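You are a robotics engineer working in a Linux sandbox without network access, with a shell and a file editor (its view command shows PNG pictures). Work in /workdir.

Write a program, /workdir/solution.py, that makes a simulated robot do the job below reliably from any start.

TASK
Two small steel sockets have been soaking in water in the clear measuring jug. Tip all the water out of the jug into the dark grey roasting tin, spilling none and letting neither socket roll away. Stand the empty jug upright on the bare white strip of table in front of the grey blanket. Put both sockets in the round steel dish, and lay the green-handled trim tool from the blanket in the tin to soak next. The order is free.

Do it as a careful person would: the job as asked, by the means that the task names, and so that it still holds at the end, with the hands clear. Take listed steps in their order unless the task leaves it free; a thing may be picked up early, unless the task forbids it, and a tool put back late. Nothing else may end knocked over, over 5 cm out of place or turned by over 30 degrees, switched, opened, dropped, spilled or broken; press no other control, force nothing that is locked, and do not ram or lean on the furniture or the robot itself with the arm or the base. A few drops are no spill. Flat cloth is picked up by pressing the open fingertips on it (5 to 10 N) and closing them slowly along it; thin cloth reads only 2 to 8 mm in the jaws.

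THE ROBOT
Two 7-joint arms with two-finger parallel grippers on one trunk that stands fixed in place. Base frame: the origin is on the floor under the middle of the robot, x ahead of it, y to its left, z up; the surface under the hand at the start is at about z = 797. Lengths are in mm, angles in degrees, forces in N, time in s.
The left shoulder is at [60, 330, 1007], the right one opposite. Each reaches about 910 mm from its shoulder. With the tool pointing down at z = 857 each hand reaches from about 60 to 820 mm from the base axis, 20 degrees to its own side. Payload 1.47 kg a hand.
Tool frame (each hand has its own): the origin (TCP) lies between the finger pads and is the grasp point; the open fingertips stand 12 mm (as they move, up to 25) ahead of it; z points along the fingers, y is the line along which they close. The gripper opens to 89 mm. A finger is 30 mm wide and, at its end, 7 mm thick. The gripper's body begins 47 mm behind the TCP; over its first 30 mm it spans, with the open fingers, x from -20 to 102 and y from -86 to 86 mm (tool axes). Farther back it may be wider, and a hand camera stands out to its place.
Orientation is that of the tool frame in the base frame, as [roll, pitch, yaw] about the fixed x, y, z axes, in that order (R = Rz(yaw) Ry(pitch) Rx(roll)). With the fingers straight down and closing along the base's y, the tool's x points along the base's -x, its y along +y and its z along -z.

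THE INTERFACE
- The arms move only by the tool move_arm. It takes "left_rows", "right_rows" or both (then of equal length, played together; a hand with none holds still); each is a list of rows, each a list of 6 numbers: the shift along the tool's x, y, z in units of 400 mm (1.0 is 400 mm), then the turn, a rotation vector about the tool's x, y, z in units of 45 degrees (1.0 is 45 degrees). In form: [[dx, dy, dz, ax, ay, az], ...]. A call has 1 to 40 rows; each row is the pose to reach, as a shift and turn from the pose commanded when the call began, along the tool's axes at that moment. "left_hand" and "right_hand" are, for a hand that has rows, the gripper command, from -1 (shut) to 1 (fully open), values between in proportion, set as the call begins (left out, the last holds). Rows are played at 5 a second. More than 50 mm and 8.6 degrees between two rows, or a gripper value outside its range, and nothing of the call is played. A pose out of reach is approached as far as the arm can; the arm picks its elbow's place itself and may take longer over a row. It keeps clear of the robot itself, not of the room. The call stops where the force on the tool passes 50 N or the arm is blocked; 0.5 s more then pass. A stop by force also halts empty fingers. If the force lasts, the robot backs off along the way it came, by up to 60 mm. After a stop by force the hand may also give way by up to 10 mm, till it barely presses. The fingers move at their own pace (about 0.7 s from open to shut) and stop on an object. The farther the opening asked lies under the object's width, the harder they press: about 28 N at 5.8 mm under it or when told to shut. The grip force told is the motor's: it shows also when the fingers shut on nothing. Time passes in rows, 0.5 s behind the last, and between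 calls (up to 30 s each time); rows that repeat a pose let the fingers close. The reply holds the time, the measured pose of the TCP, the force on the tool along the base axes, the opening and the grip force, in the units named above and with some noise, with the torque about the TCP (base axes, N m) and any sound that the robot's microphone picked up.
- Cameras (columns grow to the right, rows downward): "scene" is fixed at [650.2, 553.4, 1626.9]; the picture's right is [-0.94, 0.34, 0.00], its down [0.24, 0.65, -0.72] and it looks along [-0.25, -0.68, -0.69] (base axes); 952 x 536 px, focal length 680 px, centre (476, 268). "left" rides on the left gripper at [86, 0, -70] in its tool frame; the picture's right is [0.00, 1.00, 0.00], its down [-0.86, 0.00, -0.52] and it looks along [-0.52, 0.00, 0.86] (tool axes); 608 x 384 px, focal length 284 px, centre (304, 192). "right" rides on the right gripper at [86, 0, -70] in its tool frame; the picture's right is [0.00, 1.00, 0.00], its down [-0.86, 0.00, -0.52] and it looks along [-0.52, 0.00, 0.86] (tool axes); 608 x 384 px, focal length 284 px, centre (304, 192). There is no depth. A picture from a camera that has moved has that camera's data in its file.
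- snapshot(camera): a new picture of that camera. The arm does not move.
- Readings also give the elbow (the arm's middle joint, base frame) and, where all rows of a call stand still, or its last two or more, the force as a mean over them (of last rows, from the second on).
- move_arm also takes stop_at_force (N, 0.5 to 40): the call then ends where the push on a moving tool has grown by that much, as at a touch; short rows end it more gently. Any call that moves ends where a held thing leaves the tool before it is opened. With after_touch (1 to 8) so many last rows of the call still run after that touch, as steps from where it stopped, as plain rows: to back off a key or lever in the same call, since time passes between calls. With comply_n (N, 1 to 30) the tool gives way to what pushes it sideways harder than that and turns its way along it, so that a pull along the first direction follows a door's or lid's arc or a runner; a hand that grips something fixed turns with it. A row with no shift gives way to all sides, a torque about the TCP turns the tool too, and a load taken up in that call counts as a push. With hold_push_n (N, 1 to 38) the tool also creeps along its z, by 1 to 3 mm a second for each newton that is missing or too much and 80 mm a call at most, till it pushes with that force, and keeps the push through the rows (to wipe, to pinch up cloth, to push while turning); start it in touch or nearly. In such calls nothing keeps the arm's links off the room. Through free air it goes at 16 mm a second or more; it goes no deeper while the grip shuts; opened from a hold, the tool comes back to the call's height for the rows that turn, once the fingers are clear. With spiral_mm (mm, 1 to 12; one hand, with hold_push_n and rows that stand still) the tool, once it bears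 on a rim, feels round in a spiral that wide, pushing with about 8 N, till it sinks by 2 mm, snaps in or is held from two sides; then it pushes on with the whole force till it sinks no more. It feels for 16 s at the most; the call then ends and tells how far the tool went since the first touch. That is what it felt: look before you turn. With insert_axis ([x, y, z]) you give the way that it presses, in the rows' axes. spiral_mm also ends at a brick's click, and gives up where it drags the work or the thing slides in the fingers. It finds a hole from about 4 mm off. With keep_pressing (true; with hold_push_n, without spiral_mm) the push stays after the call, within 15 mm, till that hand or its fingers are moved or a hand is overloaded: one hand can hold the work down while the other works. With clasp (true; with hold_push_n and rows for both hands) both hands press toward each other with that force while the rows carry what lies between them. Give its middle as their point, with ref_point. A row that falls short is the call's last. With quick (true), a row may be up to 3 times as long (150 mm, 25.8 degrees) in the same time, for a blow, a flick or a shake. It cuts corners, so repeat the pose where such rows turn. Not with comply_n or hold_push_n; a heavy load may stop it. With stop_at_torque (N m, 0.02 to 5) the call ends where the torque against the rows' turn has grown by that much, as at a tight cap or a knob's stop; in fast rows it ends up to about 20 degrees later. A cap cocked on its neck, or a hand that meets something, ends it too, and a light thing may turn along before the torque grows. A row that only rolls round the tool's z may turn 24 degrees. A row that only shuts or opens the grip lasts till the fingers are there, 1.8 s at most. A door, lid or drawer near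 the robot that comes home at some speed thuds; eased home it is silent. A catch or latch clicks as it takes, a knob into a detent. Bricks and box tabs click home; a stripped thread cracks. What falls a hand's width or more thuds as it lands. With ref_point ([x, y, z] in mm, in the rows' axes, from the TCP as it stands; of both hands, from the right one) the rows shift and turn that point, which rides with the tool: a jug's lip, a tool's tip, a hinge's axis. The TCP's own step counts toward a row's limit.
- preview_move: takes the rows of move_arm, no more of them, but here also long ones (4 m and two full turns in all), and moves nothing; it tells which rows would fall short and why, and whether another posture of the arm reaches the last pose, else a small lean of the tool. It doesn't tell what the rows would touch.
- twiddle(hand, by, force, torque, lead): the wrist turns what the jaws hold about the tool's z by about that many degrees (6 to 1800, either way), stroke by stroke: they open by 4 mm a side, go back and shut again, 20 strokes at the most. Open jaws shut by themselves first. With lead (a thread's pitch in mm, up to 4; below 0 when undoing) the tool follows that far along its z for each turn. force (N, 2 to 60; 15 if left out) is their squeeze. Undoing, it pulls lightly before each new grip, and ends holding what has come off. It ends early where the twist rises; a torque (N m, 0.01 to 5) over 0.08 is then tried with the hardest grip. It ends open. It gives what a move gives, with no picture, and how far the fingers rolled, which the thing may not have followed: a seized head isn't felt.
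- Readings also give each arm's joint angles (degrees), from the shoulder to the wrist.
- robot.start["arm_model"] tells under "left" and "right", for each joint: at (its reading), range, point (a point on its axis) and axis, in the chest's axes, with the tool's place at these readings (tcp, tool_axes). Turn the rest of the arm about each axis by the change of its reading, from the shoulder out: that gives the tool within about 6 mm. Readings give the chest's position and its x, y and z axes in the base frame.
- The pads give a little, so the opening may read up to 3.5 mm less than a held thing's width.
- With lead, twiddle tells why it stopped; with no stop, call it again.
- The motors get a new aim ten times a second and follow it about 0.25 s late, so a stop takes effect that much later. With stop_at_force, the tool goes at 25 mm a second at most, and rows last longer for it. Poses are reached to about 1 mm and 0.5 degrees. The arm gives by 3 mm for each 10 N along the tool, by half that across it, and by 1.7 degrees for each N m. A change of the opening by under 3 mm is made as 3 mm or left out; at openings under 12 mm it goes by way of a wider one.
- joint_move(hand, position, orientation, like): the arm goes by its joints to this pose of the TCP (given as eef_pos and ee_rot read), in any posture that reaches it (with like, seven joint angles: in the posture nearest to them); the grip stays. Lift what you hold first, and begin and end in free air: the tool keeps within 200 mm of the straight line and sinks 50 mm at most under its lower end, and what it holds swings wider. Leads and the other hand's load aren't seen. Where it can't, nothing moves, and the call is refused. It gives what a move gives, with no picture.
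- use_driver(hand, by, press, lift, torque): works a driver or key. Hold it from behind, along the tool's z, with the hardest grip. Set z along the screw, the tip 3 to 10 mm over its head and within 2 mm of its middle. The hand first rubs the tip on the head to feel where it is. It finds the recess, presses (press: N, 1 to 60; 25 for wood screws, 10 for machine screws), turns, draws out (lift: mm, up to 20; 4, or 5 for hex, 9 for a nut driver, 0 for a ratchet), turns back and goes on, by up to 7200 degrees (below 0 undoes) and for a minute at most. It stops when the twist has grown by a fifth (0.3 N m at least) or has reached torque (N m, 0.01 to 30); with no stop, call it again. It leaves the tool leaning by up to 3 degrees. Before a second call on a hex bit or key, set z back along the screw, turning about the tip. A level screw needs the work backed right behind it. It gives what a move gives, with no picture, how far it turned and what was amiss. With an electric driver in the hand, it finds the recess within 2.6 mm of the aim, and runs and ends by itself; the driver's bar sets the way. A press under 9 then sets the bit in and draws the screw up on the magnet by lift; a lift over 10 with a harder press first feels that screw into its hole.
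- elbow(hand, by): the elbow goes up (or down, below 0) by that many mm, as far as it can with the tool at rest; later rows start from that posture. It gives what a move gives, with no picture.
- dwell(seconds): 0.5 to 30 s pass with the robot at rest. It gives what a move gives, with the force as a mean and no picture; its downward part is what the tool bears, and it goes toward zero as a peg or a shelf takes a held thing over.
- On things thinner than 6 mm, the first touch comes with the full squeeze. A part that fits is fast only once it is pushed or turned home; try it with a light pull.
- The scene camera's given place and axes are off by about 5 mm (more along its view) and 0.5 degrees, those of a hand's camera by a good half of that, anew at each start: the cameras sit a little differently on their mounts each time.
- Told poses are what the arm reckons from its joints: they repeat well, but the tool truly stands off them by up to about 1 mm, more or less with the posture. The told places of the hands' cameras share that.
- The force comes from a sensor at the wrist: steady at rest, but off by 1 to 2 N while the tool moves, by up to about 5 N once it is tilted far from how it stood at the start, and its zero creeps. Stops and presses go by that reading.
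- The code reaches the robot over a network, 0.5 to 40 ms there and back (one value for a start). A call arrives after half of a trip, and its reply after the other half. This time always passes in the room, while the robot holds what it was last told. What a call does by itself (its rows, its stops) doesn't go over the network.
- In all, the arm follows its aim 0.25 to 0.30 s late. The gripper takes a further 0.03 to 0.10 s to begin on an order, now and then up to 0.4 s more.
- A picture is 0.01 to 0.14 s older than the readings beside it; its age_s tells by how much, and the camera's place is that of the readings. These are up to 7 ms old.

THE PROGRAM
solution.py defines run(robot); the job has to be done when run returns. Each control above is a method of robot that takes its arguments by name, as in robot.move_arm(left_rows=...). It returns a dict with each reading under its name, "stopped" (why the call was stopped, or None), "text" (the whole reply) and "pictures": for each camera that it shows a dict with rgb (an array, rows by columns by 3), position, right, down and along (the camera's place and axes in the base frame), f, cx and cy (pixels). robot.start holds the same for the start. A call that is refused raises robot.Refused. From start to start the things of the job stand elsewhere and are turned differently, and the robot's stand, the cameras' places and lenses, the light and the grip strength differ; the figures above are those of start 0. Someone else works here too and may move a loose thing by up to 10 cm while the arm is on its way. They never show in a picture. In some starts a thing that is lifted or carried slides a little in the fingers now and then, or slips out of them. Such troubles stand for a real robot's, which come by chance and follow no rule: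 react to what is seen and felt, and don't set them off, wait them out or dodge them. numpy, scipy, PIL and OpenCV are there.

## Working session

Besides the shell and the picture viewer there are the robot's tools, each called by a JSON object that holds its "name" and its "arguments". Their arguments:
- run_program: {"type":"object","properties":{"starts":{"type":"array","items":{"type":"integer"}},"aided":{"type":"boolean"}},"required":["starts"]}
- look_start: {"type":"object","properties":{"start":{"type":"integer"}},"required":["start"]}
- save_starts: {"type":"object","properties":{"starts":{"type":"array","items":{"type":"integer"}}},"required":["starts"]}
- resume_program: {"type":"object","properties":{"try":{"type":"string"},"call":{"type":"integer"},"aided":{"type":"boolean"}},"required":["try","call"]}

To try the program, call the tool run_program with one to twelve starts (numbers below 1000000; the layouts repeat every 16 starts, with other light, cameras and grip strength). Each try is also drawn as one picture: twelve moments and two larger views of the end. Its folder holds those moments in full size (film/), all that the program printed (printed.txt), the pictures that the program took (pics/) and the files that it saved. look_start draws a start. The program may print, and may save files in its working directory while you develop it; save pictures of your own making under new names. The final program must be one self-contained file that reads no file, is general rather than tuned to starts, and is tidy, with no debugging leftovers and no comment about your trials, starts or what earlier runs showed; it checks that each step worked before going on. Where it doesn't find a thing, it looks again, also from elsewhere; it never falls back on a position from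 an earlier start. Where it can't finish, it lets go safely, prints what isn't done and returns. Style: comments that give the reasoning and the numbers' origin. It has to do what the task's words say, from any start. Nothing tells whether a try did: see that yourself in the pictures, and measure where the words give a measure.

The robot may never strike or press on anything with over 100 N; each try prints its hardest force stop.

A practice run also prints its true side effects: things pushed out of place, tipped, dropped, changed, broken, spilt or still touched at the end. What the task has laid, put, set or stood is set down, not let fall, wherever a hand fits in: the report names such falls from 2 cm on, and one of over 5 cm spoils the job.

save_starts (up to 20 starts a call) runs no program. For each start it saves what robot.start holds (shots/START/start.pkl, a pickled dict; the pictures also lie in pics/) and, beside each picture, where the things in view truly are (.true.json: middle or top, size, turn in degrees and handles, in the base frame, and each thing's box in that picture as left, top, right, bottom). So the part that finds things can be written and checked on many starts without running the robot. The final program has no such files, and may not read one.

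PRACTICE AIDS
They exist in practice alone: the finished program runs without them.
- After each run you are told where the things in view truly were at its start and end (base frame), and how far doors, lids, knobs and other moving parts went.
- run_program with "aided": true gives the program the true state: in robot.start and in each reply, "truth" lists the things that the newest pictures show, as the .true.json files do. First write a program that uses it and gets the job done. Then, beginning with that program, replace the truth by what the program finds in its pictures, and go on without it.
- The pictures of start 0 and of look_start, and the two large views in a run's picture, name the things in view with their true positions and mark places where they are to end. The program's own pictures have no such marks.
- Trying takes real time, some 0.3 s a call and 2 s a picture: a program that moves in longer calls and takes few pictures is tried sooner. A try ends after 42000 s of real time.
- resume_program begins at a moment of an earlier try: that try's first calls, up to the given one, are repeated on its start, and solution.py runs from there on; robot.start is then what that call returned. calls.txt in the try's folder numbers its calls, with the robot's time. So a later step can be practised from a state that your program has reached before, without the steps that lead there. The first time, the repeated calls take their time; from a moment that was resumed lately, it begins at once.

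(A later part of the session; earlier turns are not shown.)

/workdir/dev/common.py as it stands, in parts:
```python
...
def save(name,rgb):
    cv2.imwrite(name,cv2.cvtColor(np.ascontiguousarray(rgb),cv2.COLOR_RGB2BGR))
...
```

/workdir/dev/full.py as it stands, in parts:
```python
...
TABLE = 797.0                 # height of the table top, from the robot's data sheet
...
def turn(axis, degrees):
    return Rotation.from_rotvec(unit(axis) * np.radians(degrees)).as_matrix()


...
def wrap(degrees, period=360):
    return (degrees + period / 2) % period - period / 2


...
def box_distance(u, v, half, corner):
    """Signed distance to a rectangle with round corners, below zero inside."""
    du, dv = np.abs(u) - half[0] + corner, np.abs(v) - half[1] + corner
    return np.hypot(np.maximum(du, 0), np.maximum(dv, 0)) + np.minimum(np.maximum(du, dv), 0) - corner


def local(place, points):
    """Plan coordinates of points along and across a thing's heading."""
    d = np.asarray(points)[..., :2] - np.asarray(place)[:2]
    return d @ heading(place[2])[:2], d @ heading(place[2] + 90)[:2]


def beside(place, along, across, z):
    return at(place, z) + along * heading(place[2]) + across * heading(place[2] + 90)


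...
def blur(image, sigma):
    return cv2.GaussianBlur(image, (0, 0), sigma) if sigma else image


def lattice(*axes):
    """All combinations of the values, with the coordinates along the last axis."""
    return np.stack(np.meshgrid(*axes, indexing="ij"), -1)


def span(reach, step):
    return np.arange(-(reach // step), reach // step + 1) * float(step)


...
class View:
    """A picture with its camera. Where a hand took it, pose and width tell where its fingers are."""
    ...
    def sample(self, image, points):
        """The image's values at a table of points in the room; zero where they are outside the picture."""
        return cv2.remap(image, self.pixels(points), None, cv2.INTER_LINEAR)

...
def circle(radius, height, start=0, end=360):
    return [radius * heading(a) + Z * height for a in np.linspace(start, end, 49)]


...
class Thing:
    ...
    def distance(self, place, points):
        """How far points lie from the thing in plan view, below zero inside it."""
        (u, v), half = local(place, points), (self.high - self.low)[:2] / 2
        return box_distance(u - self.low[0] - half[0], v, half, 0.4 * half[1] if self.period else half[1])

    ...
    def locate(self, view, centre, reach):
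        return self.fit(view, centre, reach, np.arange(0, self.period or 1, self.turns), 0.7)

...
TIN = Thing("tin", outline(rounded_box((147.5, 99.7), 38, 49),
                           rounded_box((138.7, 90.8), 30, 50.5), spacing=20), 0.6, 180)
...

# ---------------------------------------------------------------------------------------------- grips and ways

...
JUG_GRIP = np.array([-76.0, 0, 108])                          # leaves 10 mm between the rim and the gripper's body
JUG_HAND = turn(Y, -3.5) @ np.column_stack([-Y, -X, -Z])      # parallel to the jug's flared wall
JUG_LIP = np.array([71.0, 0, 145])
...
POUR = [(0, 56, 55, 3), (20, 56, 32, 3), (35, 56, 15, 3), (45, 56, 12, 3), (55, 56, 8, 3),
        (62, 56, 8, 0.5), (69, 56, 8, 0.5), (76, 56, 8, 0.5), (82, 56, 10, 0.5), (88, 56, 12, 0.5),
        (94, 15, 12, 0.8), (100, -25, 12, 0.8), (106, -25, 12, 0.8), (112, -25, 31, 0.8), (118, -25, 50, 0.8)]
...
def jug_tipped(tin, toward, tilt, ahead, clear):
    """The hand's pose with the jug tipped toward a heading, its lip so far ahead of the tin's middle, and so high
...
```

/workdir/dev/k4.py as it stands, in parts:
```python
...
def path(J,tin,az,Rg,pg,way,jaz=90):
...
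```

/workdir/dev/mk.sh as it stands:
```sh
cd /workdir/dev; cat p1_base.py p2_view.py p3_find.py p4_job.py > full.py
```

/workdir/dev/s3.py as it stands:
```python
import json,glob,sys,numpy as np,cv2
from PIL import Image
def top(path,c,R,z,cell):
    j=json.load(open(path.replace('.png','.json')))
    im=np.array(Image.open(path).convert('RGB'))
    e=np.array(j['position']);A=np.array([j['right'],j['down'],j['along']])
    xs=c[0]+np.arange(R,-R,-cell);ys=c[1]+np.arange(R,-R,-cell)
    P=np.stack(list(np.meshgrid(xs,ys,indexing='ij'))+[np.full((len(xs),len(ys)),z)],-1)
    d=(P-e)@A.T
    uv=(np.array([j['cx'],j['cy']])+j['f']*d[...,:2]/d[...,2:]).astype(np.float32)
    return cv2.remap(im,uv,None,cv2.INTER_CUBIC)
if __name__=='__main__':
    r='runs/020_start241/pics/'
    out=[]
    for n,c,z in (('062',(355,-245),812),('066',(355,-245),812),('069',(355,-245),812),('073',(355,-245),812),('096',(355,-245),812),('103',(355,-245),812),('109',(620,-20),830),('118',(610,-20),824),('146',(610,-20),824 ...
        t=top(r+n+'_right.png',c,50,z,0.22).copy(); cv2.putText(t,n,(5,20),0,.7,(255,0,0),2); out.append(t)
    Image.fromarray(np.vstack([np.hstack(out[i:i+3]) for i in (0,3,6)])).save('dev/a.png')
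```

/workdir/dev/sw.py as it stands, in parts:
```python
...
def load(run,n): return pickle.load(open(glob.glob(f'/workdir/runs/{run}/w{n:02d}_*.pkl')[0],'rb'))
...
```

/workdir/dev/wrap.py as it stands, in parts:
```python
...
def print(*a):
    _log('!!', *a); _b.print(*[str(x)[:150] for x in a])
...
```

View /workdir/dev/a.png

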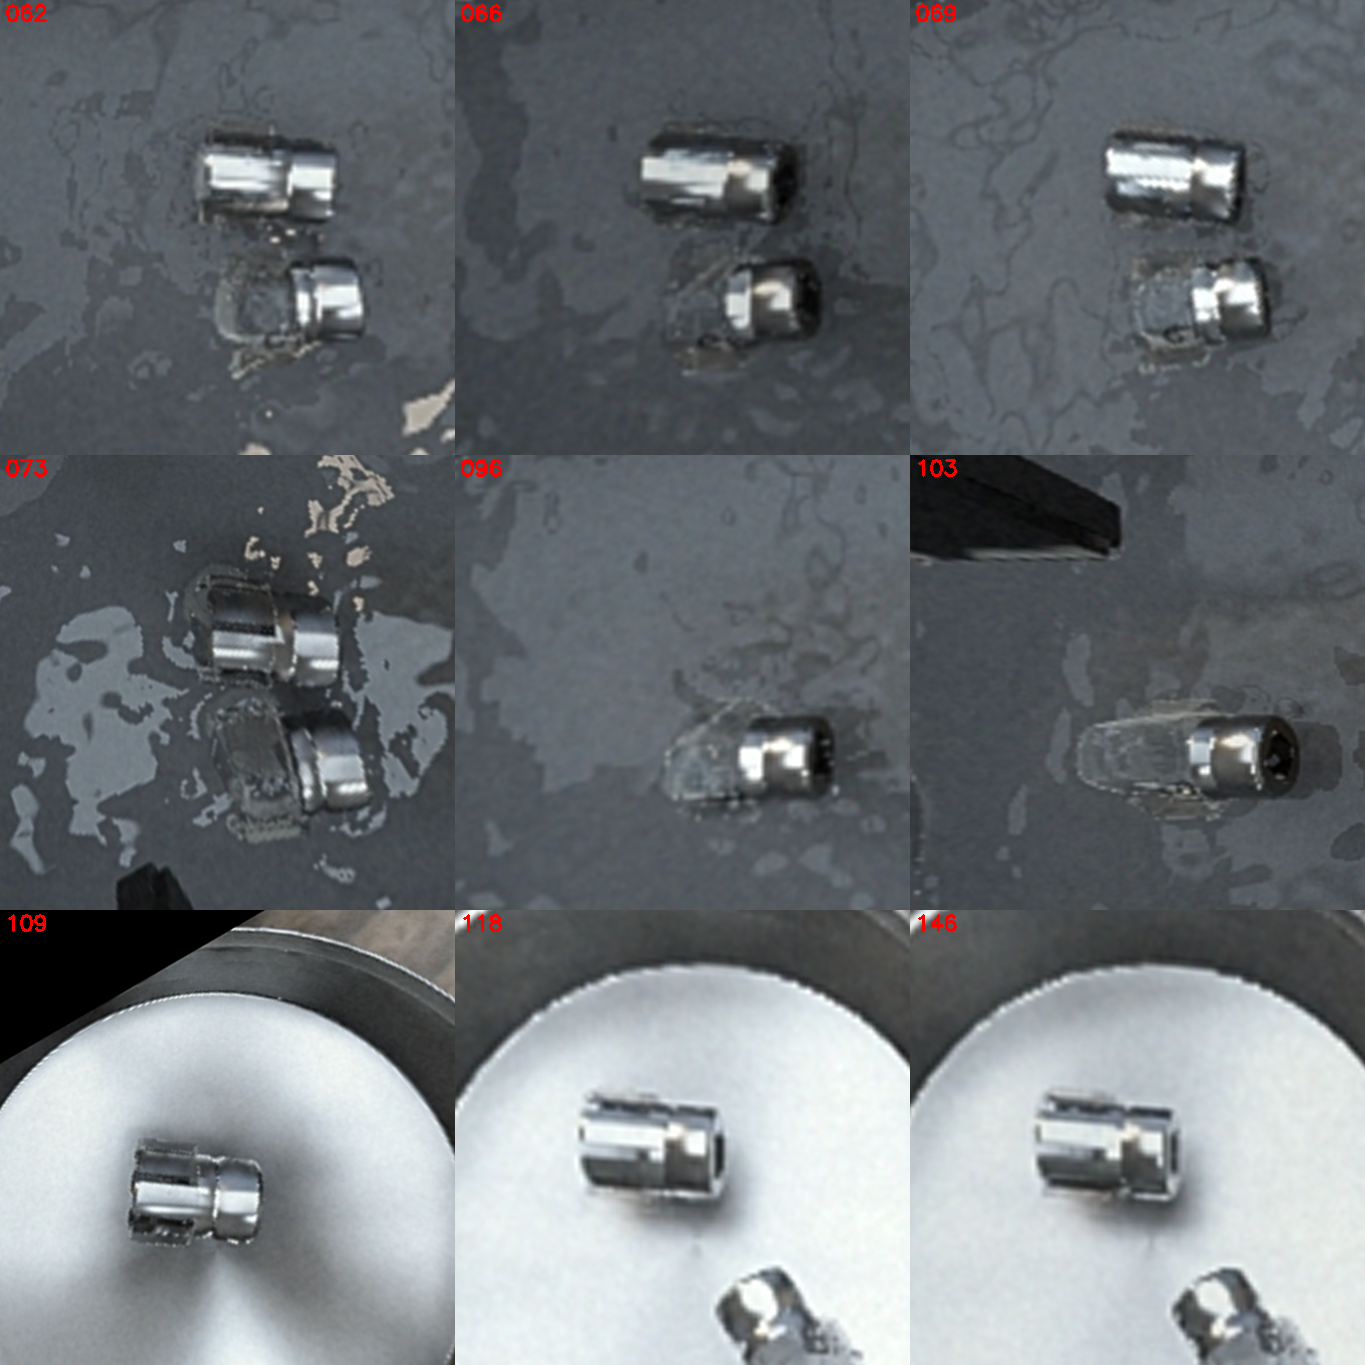

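```bash
cd /workdir; cat > dev/s4.py <<'EOF'
import sys; sys.path.insert(0,'dev')
from s3 import *
import re
# dish per layout from the true files
def dish_of(start):
    for f in glob.glob('shots/*/start.pkl')[:0]: pass
    for d in glob.glob('shots/*'):
        if int(d.split('/')[-1])%16==start%16:
            for t in glob.glob(d+'/**/*.true.json',recursive=True):
                T=json.load(open(t)); T=T if isinstance(T,list) else T.get('things',T)
                for x in T:
                    if 'dish' in x['name']: return x.get('centre') or x.get('middle')
out=[]
for r in sorted(glob.glob('runs/014*')+glob.glob('runs/020*')+glob.glob('runs/01[01]*')):
    st=int(r.split('start')[-1]); c=dish_of(st)
    best=None
    for f in sorted(glob.glob(r+'/pics/*_right.png')):
        j=json.load(open(f.replace('.png','.json'))); e=np.array(j['position'])
        if abs(e[2]-1087)<6 and np.hypot(e[0]-c[0]+90,e[1]-c[1]+50)<130: best=f
    if best is None: print('none',r); continue
    t=top(best,c,60,824,0.36).copy(); cv2.putText(t,r[5:]+' '+best[-13:-10],(5,20),0,.6,(255,0,0),2); out.append(t)
while len(out)%5: out.append(out[0]*0)
Image.fromarray(np.vstack([np.hstack(out[i:i+5]) for i in range(0,len(out),5)])).save('dev/a.png')
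EOF
python dev/s4.py
```

```text
none runs/011_start25
```

View /workdir/dev/a.png

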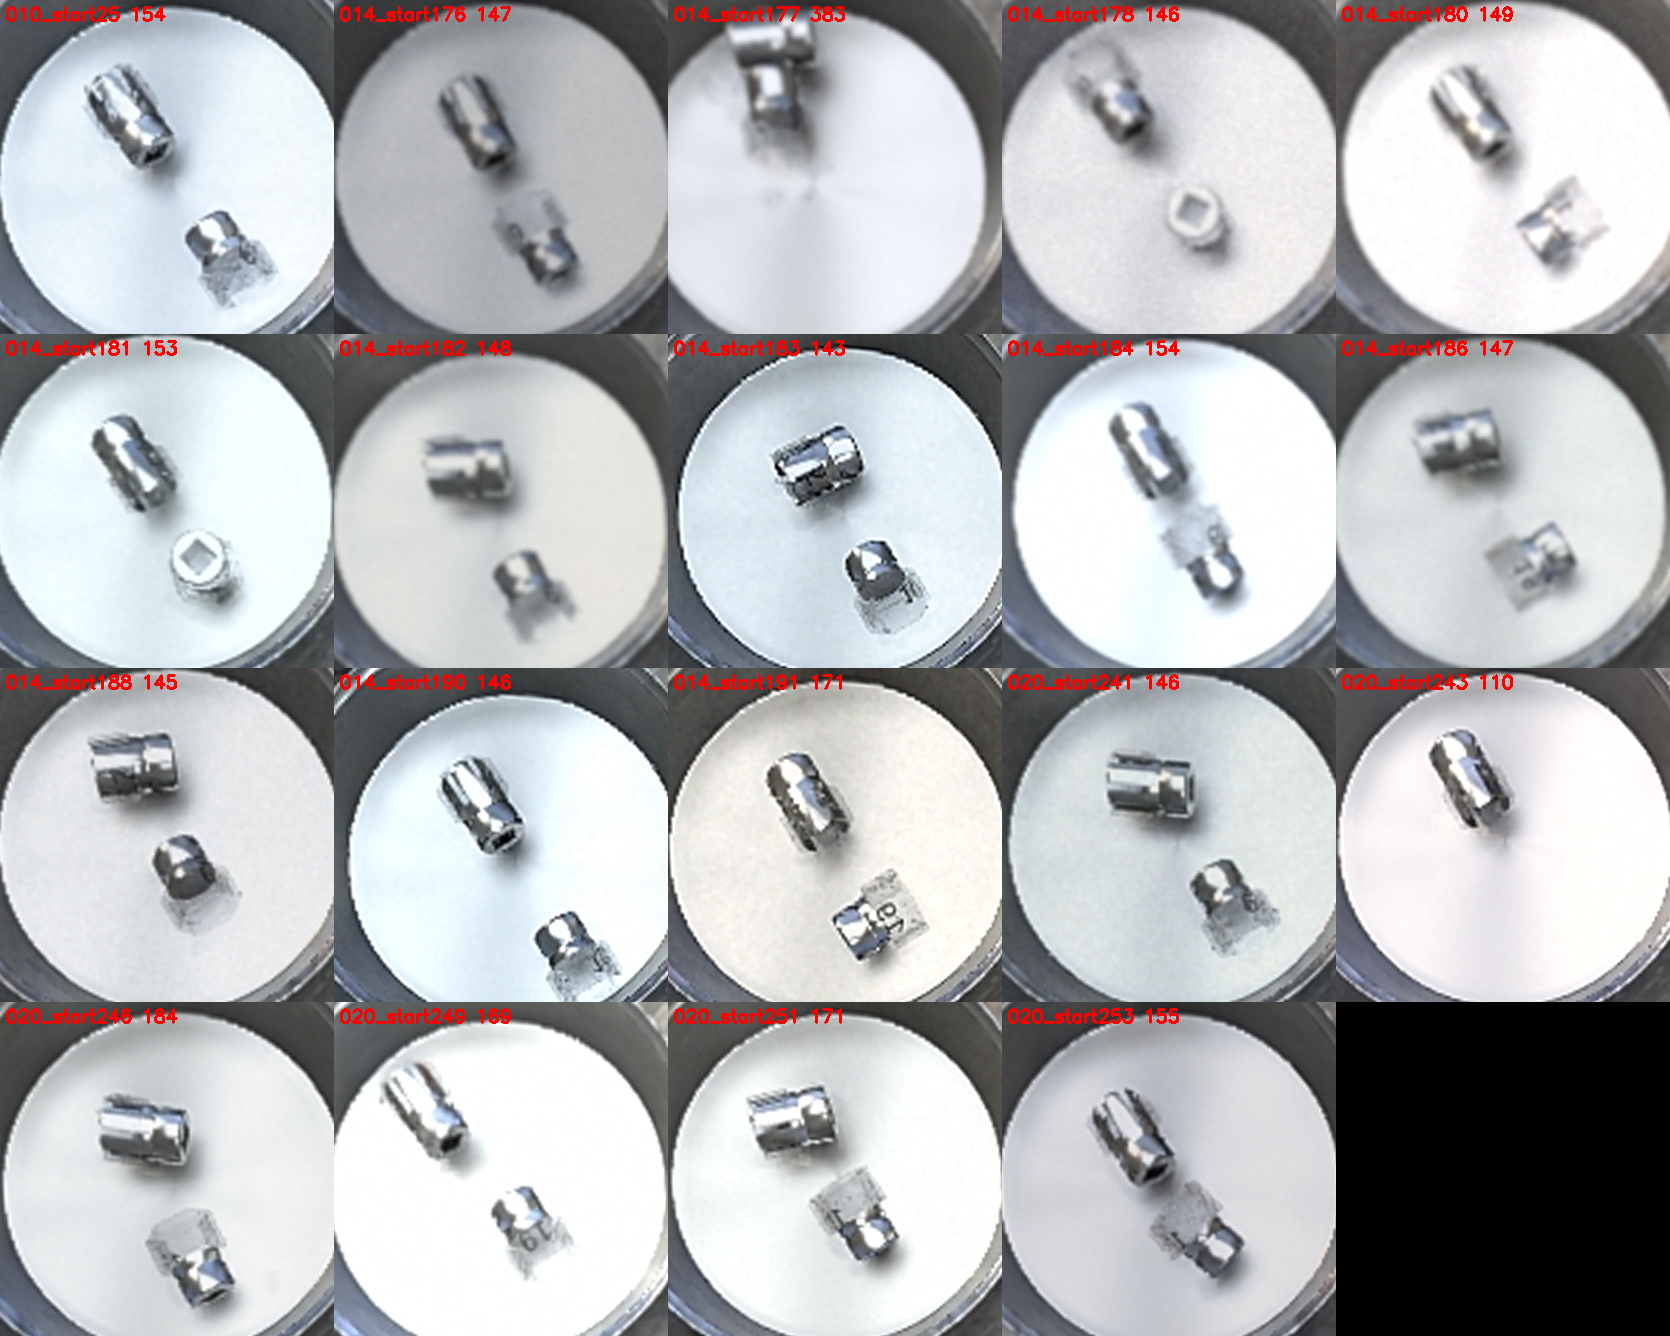

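```bash
cd /workdir; cat > dev/s5.py <<'EOF'
import sys; sys.path.insert(0,'dev')
import json,glob,numpy as np,cv2
from PIL import Image
from scipy import ndimage
exec(open('/workdir/dev/full.py').read().split('# ---------------------------------------------------------------------------------------------- grips')[0])
def truth(start,name):
    for d in glob.glob('shots/*'):
        if int(d.split('/')[-1])%16==start%16:
            for t in glob.glob(d+'/**/*.true.json',recursive=True):
                T=json.load(open(t)); T=T if isinstance(T,list) else T.get('things',T)
                for x in T:
                    if name in x['name']: return x
def V(f):
    j=json.load(open(f.replace('.png','.json'))); j['rgb']=np.array(Image.open(f).convert('RGB')); return View(j)
out=[]
for r in sorted(glob.glob('runs/014*')+glob.glob('runs/020*')+glob.glob('runs/022*')):
    st=int(r.split('start')[-1]); x=truth(st,'tin'); c=x.get('centre') or x.get('middle')
    fs=[]
    for f in sorted(glob.glob(r+'/pics/*_right.png')):
        e=np.array(json.load(open(f.replace('.png','.json')))['position'])
        if abs(e[2]-1137)<6 and np.hypot(e[0]-c[0],e[1]-c[1])<12: fs.append(f)
    if len(fs)<3: print(r,'few',len(fs)); continue
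    A=V(fs[0]); tin,_=TIN.locate(A,c,30); tin[2]=wrap(tin[2]-90,180)+90
    pts=beside(tin,0,0,TABLE)+lattice(-span(160,1),-span(300,1),[0])[:,:,0]@turn(Z,tin[2]-90).T
    a=blur(A.sample(A.light,pts),.7); ok0=(A.sample(A.clear,pts)>.99); ok0&=a>np.percentile(a[ok0],85)-.5
    k=(A.eye[2]-TABLE-50)/(A.eye[2]-TABLE); rim=A.eye+(pts-A.eye)*k; ok0&=TIN.distance(tin,rim)>4
    u,v=local(tin,rim); ok0&=~((np.abs(box_distance(u,v,(167,44),12))<7)&(np.abs(u)>140))
    ok0=ndimage.binary_erosion(ok0,iterations=4)
    D=[]
    for f in fs[1:7]:
        B=V(f); b=blur(B.sample(B.light,pts),.7); hp=lambda x:x-blur(x,6)
        w=np.eye(3,dtype=np.float32)
        try: _,w=cv2.findTransformECC(hp(a),hp(b),w,cv2.MOTION_HOMOGRAPHY,(3,60,1e-6),np.uint8(ndimage.binary_erosion(ok0,iterations=6)),3)
        except Exception: pass
        b=cv2.warpPerspective(b,w,b.shape[::-1],flags=cv2.INTER_LINEAR+cv2.WARP_INVERSE_MAP)
        m=np.median((b-a)[ok0]); d=np.where(ok0,b-a-m,0); d-=cv2.medianBlur(np.uint8(np.clip(128+d*800,0,255)),21)/800.-128/800
        D.append(d*ok0)
    d=blur(np.float32(np.median(D,0)),1.2)
    im=np.dstack([np.uint8(np.clip(190+d*4000,0,255))*ok0]*3).copy()
    lab,n=ndimage.label(d<-.018); cnt=0
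    for i in range(1,n+1):
        m=lab==i
        if 4<m.sum()<300 and d[ndimage.binary_dilation(m,iterations=4)].max()<.014: cnt+=1; y,x_=np.argwhere(m).mean(0); cv2.circle(im,(int(x_),int(y)),8,(255,0,0),1)
    print(r,len(fs),cnt,tin.round())
    cv2.putText(im,f'{r[5:]} n{cnt}',(200,160),0,.6,(255,255,0),1); out.append(im)
while len(out)%3: out.append(out[0]*0)
Image.fromarray(np.vstack([np.hstack(out[i:i+3]) for i in range(0,len(out),3)])).save('dev/a.png')
EOF
sh dev/mk.sh; python dev/s5.py
```

```text
runs/014_start176 6 7 [ 366. -186.  118.]
runs/014_start177 14 16 [ 351. -293.   99.]
runs/014_start178 6 23 [484. -89.  88.]
runs/014_start180 6 8 [324. -62.  92.]
runs/014_start181 6 12 [ 301. -174.   94.]
runs/014_start182 6 6 [ 311. -361.   92.]
runs/014_start183 6 38 [ 400. -126.  117.]
runs/014_start184 6 10 [ 376. -301.   84.]
runs/014_start186 6 17 [ 354. -173.   97.]
runs/014_start188 6 27 [ 469. -204.   97.]
runs/014_start190 6 17 [ 368. -261.   82.]
runs/014_start191 7 35 [ 369. -189.  108.]
runs/020_start241 6 27 [ 352. -293.   99.]
runs/020_start243 5 14 [394. -89.  97.]
runs/020_start246 7 22 [ 315. -371.   91.]
runs/020_start249 7 11 [340. -79.  84.]
runs/020_start251 7 31 [ 330. -192.   77.]
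runs/020_start253 6 17 [ 330. -173.   89.]
```

View /workdir/dev/a.png

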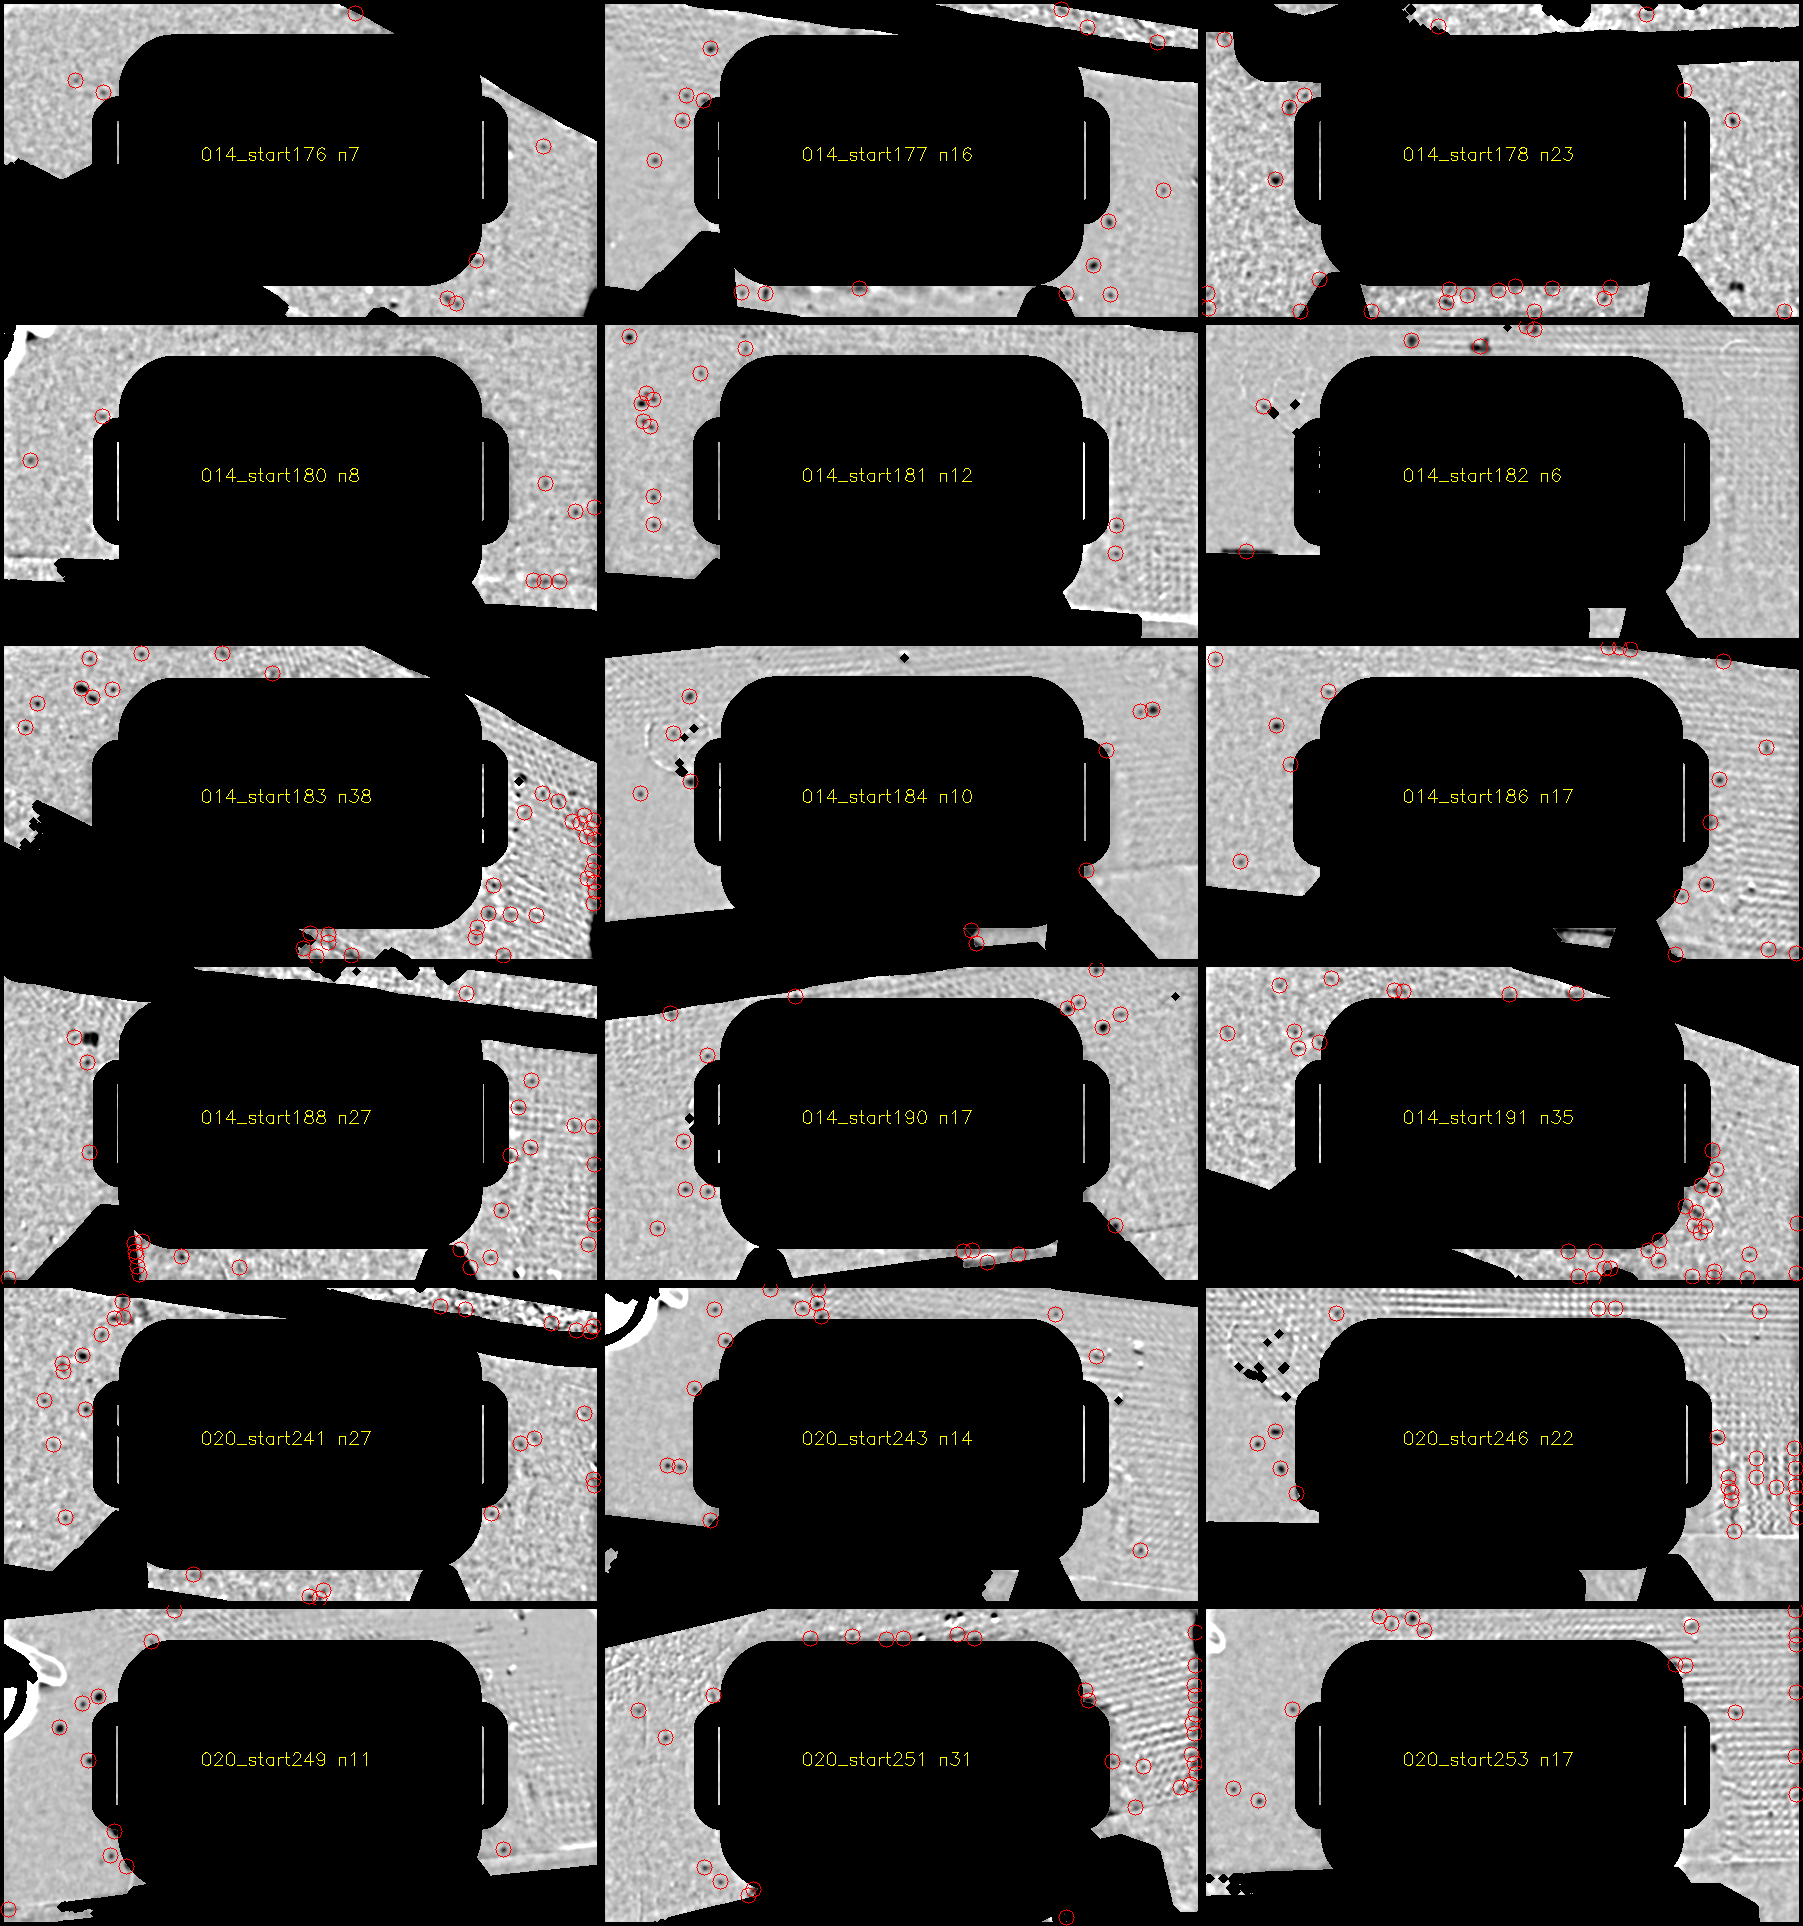

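```bash
cd /workdir; for r in 009_start17 010_start25 011_start25 012_start35 012_start147 013_start160 014_start176 014_start191 015_start208 019_start224 020_start241 020_start253 021_start243; do echo $r $(stat -c '%w | %y' runs/$r/solution.py runs/$r/film.png | cut -c1-19,38-58 | tr '\n' ' ') $(tail -1 runs/$r/calls.txt); done
python - <<'EOF'
import json,glob
t=glob.glob('shots/*/**/*.true.json',recursive=True)[0]
for t in glob.glob('shots/*/**/*.true.json',recursive=True)[:3]:
    T=json.load(open(t)); T=T if isinstance(T,list) else T.get('things',T)
    for x in T:
        if any(k in x['name'] for k in('jug','tin','water')): print(x)
exec(open('/workdir/dev/full.py').read())
for tilt,ahead,clear,_ in POUR:
    p,r=jug_tipped(np.array([0,0,0.]),0,tilt,ahead,clear)
    lip=p+r@JUG_HAND.T@(JUG_LIP-JUG_GRIP)
    R=r@JUG_HAND.T; foot=p+R@(np.array([50,0,0])-JUG_GRIP)
    print(tilt,'lip',lip[0].round(),(lip[2]-800).round(),'foot',foot[0].round(),(foot[2]-800).round())
EOF
grep -h "tilt\|LIP" runs/012_start67/log.txt runs/012_start51/log.txt
```

```text
009_start17 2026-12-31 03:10:51 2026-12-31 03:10:51. 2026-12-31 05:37:50 1970-01-01 00:00:00. 71 134.0 s move_arm
010_start25 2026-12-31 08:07:33 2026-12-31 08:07:33. 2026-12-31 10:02:41 1970-01-01 00:00:00. 132 263.8 s snapshot
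011_start25 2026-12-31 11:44:29 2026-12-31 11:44:29. 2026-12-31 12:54:36 1970-01-01 00:00:00. 39 106.9 s snapshot
012_start35 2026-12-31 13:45:37 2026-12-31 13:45:37. 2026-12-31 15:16:42 1970-01-01 00:00:00. 59 137.1 s snapshot
012_start147 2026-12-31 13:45:12 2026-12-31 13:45:12. 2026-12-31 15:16:33 1970-01-01 00:00:00. 60 137.7 s snapshot
013_start160 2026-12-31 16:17:11 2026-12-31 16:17:11. 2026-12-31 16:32:49 1970-01-01 00:00:00. 232 487.2 s snapshot
014_start176 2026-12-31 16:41:18 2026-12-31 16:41:18. 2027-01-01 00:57:34 1970-01-01 00:00:00. 125 264.3 s snapshot
014_start191 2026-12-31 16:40:59 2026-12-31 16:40:59. 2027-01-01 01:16:19 1970-01-01 00:00:00. 146 301.3 s snapshot
015_start208 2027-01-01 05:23:13 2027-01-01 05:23:13. 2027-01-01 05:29:39 1970-01-01 00:00:00. 63 137.2 s snapshot
019_start224 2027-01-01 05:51:53 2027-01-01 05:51:53. 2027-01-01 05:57:06 1970-01-01 00:00:00. 84 167.8 s snapshot
020_start241 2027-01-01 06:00:14 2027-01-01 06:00:14. 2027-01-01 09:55:07 1970-01-01 00:00:00. 123 269.1 s snapshot
020_start253 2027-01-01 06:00:16 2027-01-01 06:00:16. 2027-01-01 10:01:32 1970-01-01 00:00:00. 132 276.5 s snapshot
021_start243 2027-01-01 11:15:08 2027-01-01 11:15:08. 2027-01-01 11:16:32 1970-01-01 00:00:00. 31 45.6 s move_arm
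{'name': 'measuring jug', 'centre': [500.0, 205.0, 869.0], 'size': [173.0, 120.0, 145.0], 'yaw': -90.0, 'tilt': 0, 'foot_top_z': [797.0, 942.0], 'handles': [[500.0, 125.0, 877.0]], 'box': [316, 349, 428, 520]}
{'name': 'roasting tin', 'centre': [393.0, -92.0, 822.0], 'size': [340.0, 200.0, 50.0], 'yaw': 97.0, 'tilt': 0, 'foot_top_z': [797.0, 847.0], 'handles': [[414.0, -258.0, 844.0], [372.0, 74.0, 844.0]], 'box': [427, 224, 574, 378]}
{'name': 'measuring jug', 'centre': [500.0, 205.0, 869.0], 'size': [173.0, 120.0, 145.0], 'yaw': -90.0, 'tilt': 0, 'foot_top_z': [797.0, 942.0], 'handles': [[500.0, 125.0, 877.0]], 'box': [455, 137, 608, 236]}
{'name': 'roasting tin', 'centre': [393.0, -92.0, 822.0], 'size': [340.0, 200.0, 50.0], 'yaw': 97.0, 'tilt': 0, 'foot_top_z': [797.0, 847.0], 'handles': [[414.0, -258.0, 844.0], [372.0, 74.0, 844.0]], 'box': [229, 29, 456, 177]}
{'name': 'measuring jug', 'centre': [500.0, 205.0, 869.0], 'size': [173.0, 120.0, 145.0], 'yaw': -90.0, 'tilt': 0, 'foot_top_z': [797.0, 942.0], 'handles': [[500.0, 125.0, 877.0]], 'box': [285, 133, 407, 236]}
{'name': 'roasting tin', 'centre': [393.0, -92.0, 822.0], 'size': [340.0, 200.0, 50.0], 'yaw': 97.0, 'tilt': 0, 'foot_top_z': [797.0, 847.0], 'handles': [[414.0, -258.0, 844.0], [372.0, 74.0, 844.0]], 'box': [24, 20, 262, 174]}
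0 lip 56.0 222.0 foot 35.0 77.0
20 lip 56.0 182.0 foot -13.0 53.0
35 lip 56.0 140.0 foot -44.0 33.0
45 lip 56.0 115.0 foot -61.0 28.0
55 lip 56.0 87.0 foot -75.0 21.0
62 lip 56.0 68.0 foot -82.0 18.0
69 lip 56.0 48.0 foot -87.0 16.0
76 lip 56.0 31.0 foot -90.0 17.0
82 lip 56.0 18.0 foot -91.0 19.0
88 lip 56.0 12.0 foot -90.0 28.0
94 lip 15.0 27.0 foot -128.0 59.0
100 lip -25.0 19.0 foot -164.0 65.0
106 lip -25.0 12.0 foot -159.0 72.0
112 lip -25.0 31.0 foot -152.0 105.0
118 lip -25.0 50.0 foot -143.0 137.0
[76s cpu21] LIP [(0, 222), (20, 182), (35, 140), (45, 115), (55, 87), (62, 68), (69, 48), (76, 31), (82, 18), (88, 12), (94, 27), (100, 19), (106, 12), (112, 31), (118, 50)]
[82s cpu21] tilt 45 [-0.2  0.1 -2.9] [-0. -0.  0.]
[84s cpu21] tilt 55 [-0.1  0.3 -3. ] [ 0. -0.  0.]
[103s cpu22] tilt 88 [-0.3  0.4 -1.8] [0.1 0.  0. ]
[106s cpu22] tilt 100 [ 0.   0.5 -1.8] [ 0.2  0.  -0. ]
[109s cpu22] tilt 106 [ 0.   0.6 -1.3] [ 0.1  0.  -0. ]
[112s cpu22] tilt 118 [ 0.1  0.8 -1.3] [ 0.2  0.  -0. ]
[78s cpu22] LIP [(0, 222), (20, 182), (35, 140), (45, 115), (55, 87), (62, 68), (69, 48), (76, 31), (82, 18), (88, 12), (94, 27), (100, 19), (106, 12), (112, 31), (118, 50)]
[83s cpu22] tilt 45 [-0.2  0.  -4. ] [-0.1 -0.   0. ]
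[85s cpu22] tilt 55 [ 0.   0.  -3.8] [-0.  0.  0.]
[92s cpu22] tilt 88 [-0.5 -0.3 -2.9] [-0.  -0.   0.1]
[95s cpu23] tilt 100 [-0.2 -0.2 -2.8] [0.  0.  0.1]
[98s cpu23] tilt 106 [-0.3 -0.1 -2.6] [-0.1  0.   0.1]
[101s cpu23] tilt 118 [ 0.  -0.2 -2.5] [-0. -0.  0.]
```

```bash
cd /workdir; python - <<'EOF'
import numpy as np,cv2
from PIL import Image
r='runs/020_start241/film/'
L=lambda n:np.array(Image.open(r+n).convert('RGB')).astype(np.float32)
a=L('01_35s.png'); print(a.shape)
out=[]
for n in ('05_110s.png','11_269s.png'):
    b=L(n); d=cv2.GaussianBlur((b-a).mean(2),(0,0),.6); d-=cv2.medianBlur(np.uint8(np.clip(128+d*3,0,255)),11)/3.-128/3
    o=np.uint8(np.clip(150+d*14,0,255))[120:420,300:620]
    out.append(np.hstack([cv2.resize(np.dstack([o]*3),None,fx=2.5,fy=2.5,interpolation=cv2.INTER_CUBIC),cv2.resize(np.uint8(b[120:420,300:620]),None,fx=2.5,fy=2.5,interpolation=cv2.INTER_CUBIC)]))
Image.fromarray(np.vstack(out)).save('dev/a.png')
EOF
```

```text
(400, 640, 3)
```

View /workdir/dev/a.png

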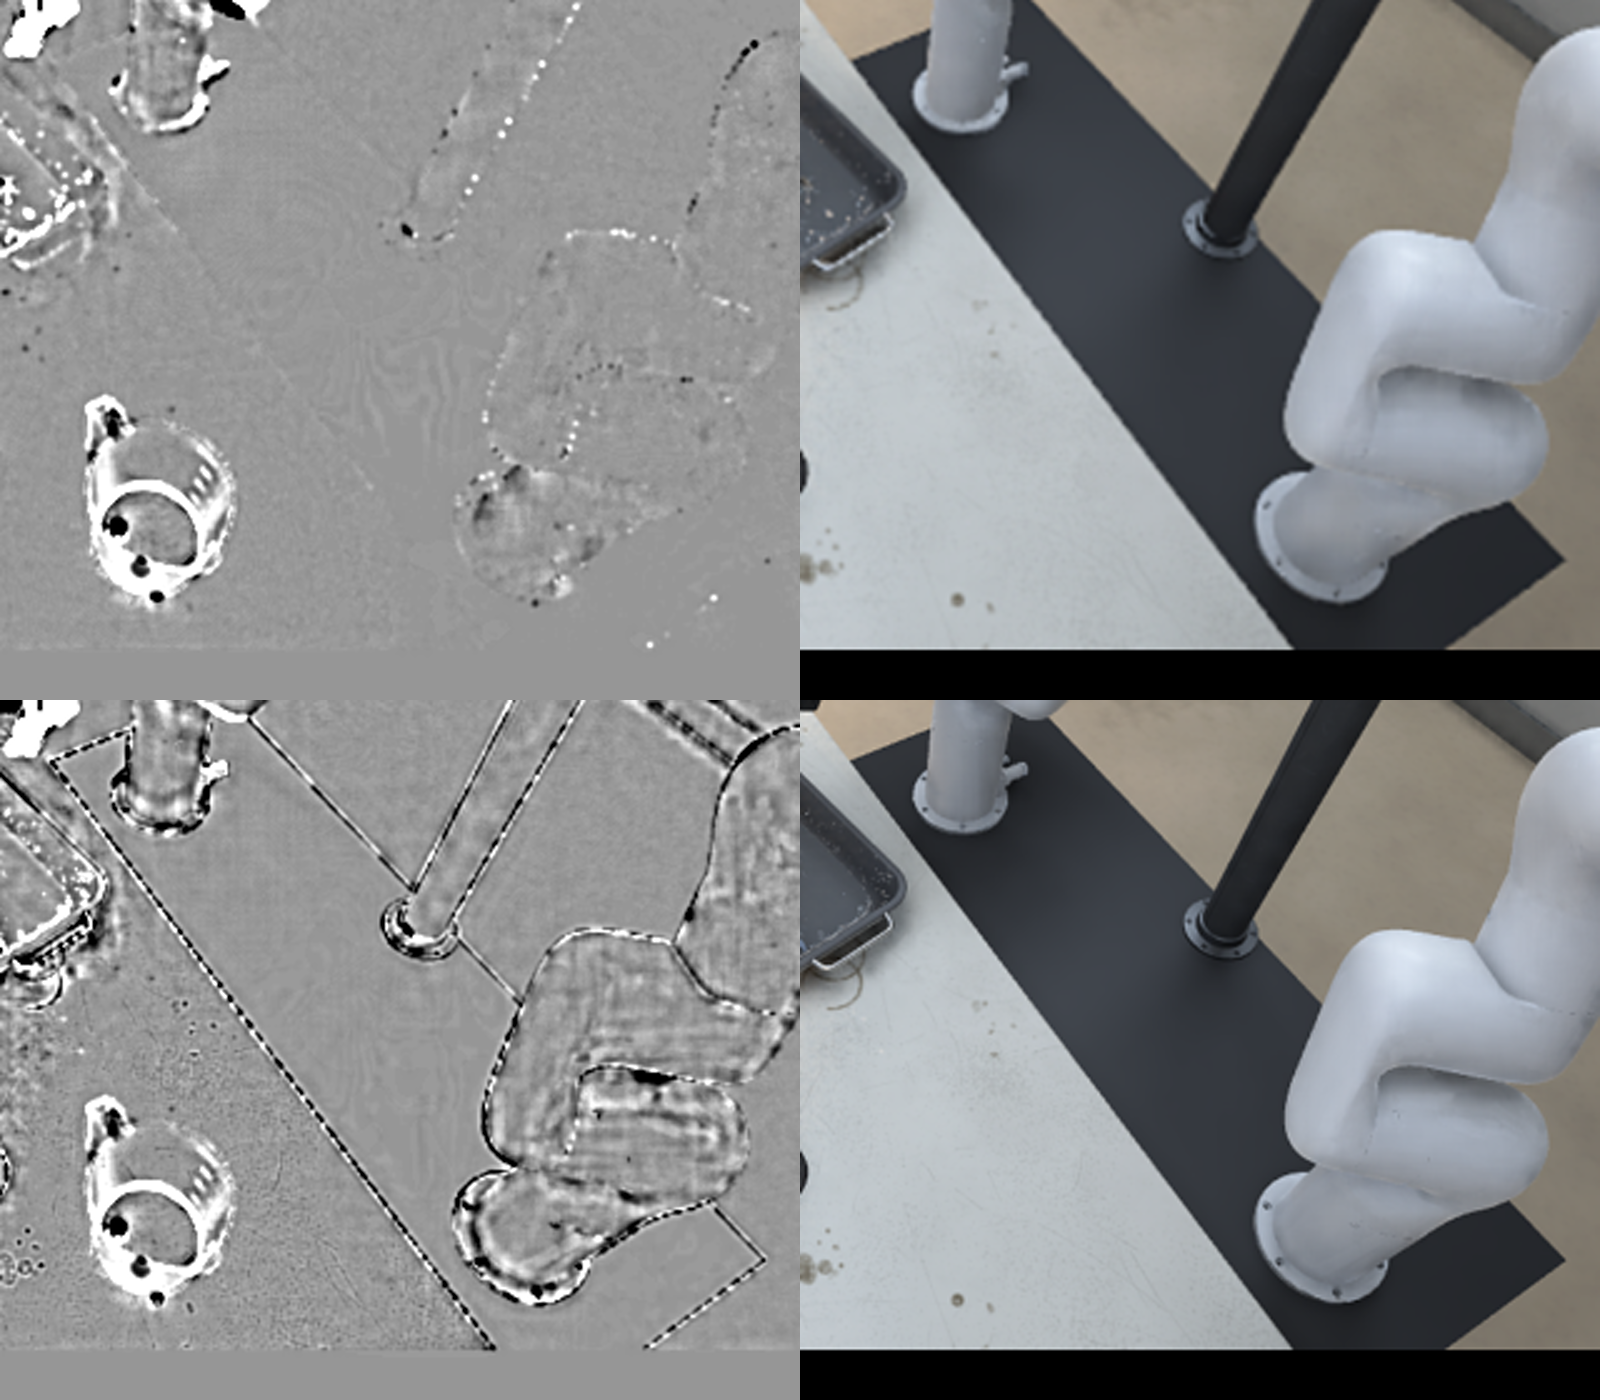

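```bash
cd /workdir; cat > dev/s6.py <<'EOF'
import numpy as np,cv2,glob,sys
from PIL import Image
def frames(run):
    fs=sorted(glob.glob(f'runs/{run}/film/*.png'))
    return [(f.split('_')[-1][:-4],np.array(Image.open(f).convert('RGB')).astype(np.float32)) for f in fs]
def diff(a,b):
    d=np.log(b.mean(2)+12)-np.log(a.mean(2)+12); d=cv2.GaussianBlur(d,(0,0),.5)
    return d-(cv2.medianBlur(np.uint8(np.clip(128+d*500,0,255)),9)/500.-128/500)
if __name__=='__main__':
    F=frames(sys.argv[1]); x0,y0,x1,y1=eval(sys.argv[2]); ref=int(sys.argv[3]); out=[]
    for k in map(int,sys.argv[4:]):
        o=np.uint8(np.clip(170+diff(F[ref][1],F[k][1])*2500,0,255))[y0:y1,x0:x1]
        o=cv2.resize(np.dstack([o]*3),None,fx=2.4,fy=2.4,interpolation=cv2.INTER_CUBIC); cv2.putText(o,F[k][0],(5,20),0,.7,(255,0,0),2); out.append(o)
    while len(out)%3: out.append(out[0]*0)
    Image.fromarray(np.vstack([np.hstack(out[i:i+3]) for i in range(0,len(out),3)])).save('dev/a.png')
EOF
python dev/s6.py 020_start241 "(190,80,420,330)" 1 4 5 6 7 8 10
```

```text
(no output)
```

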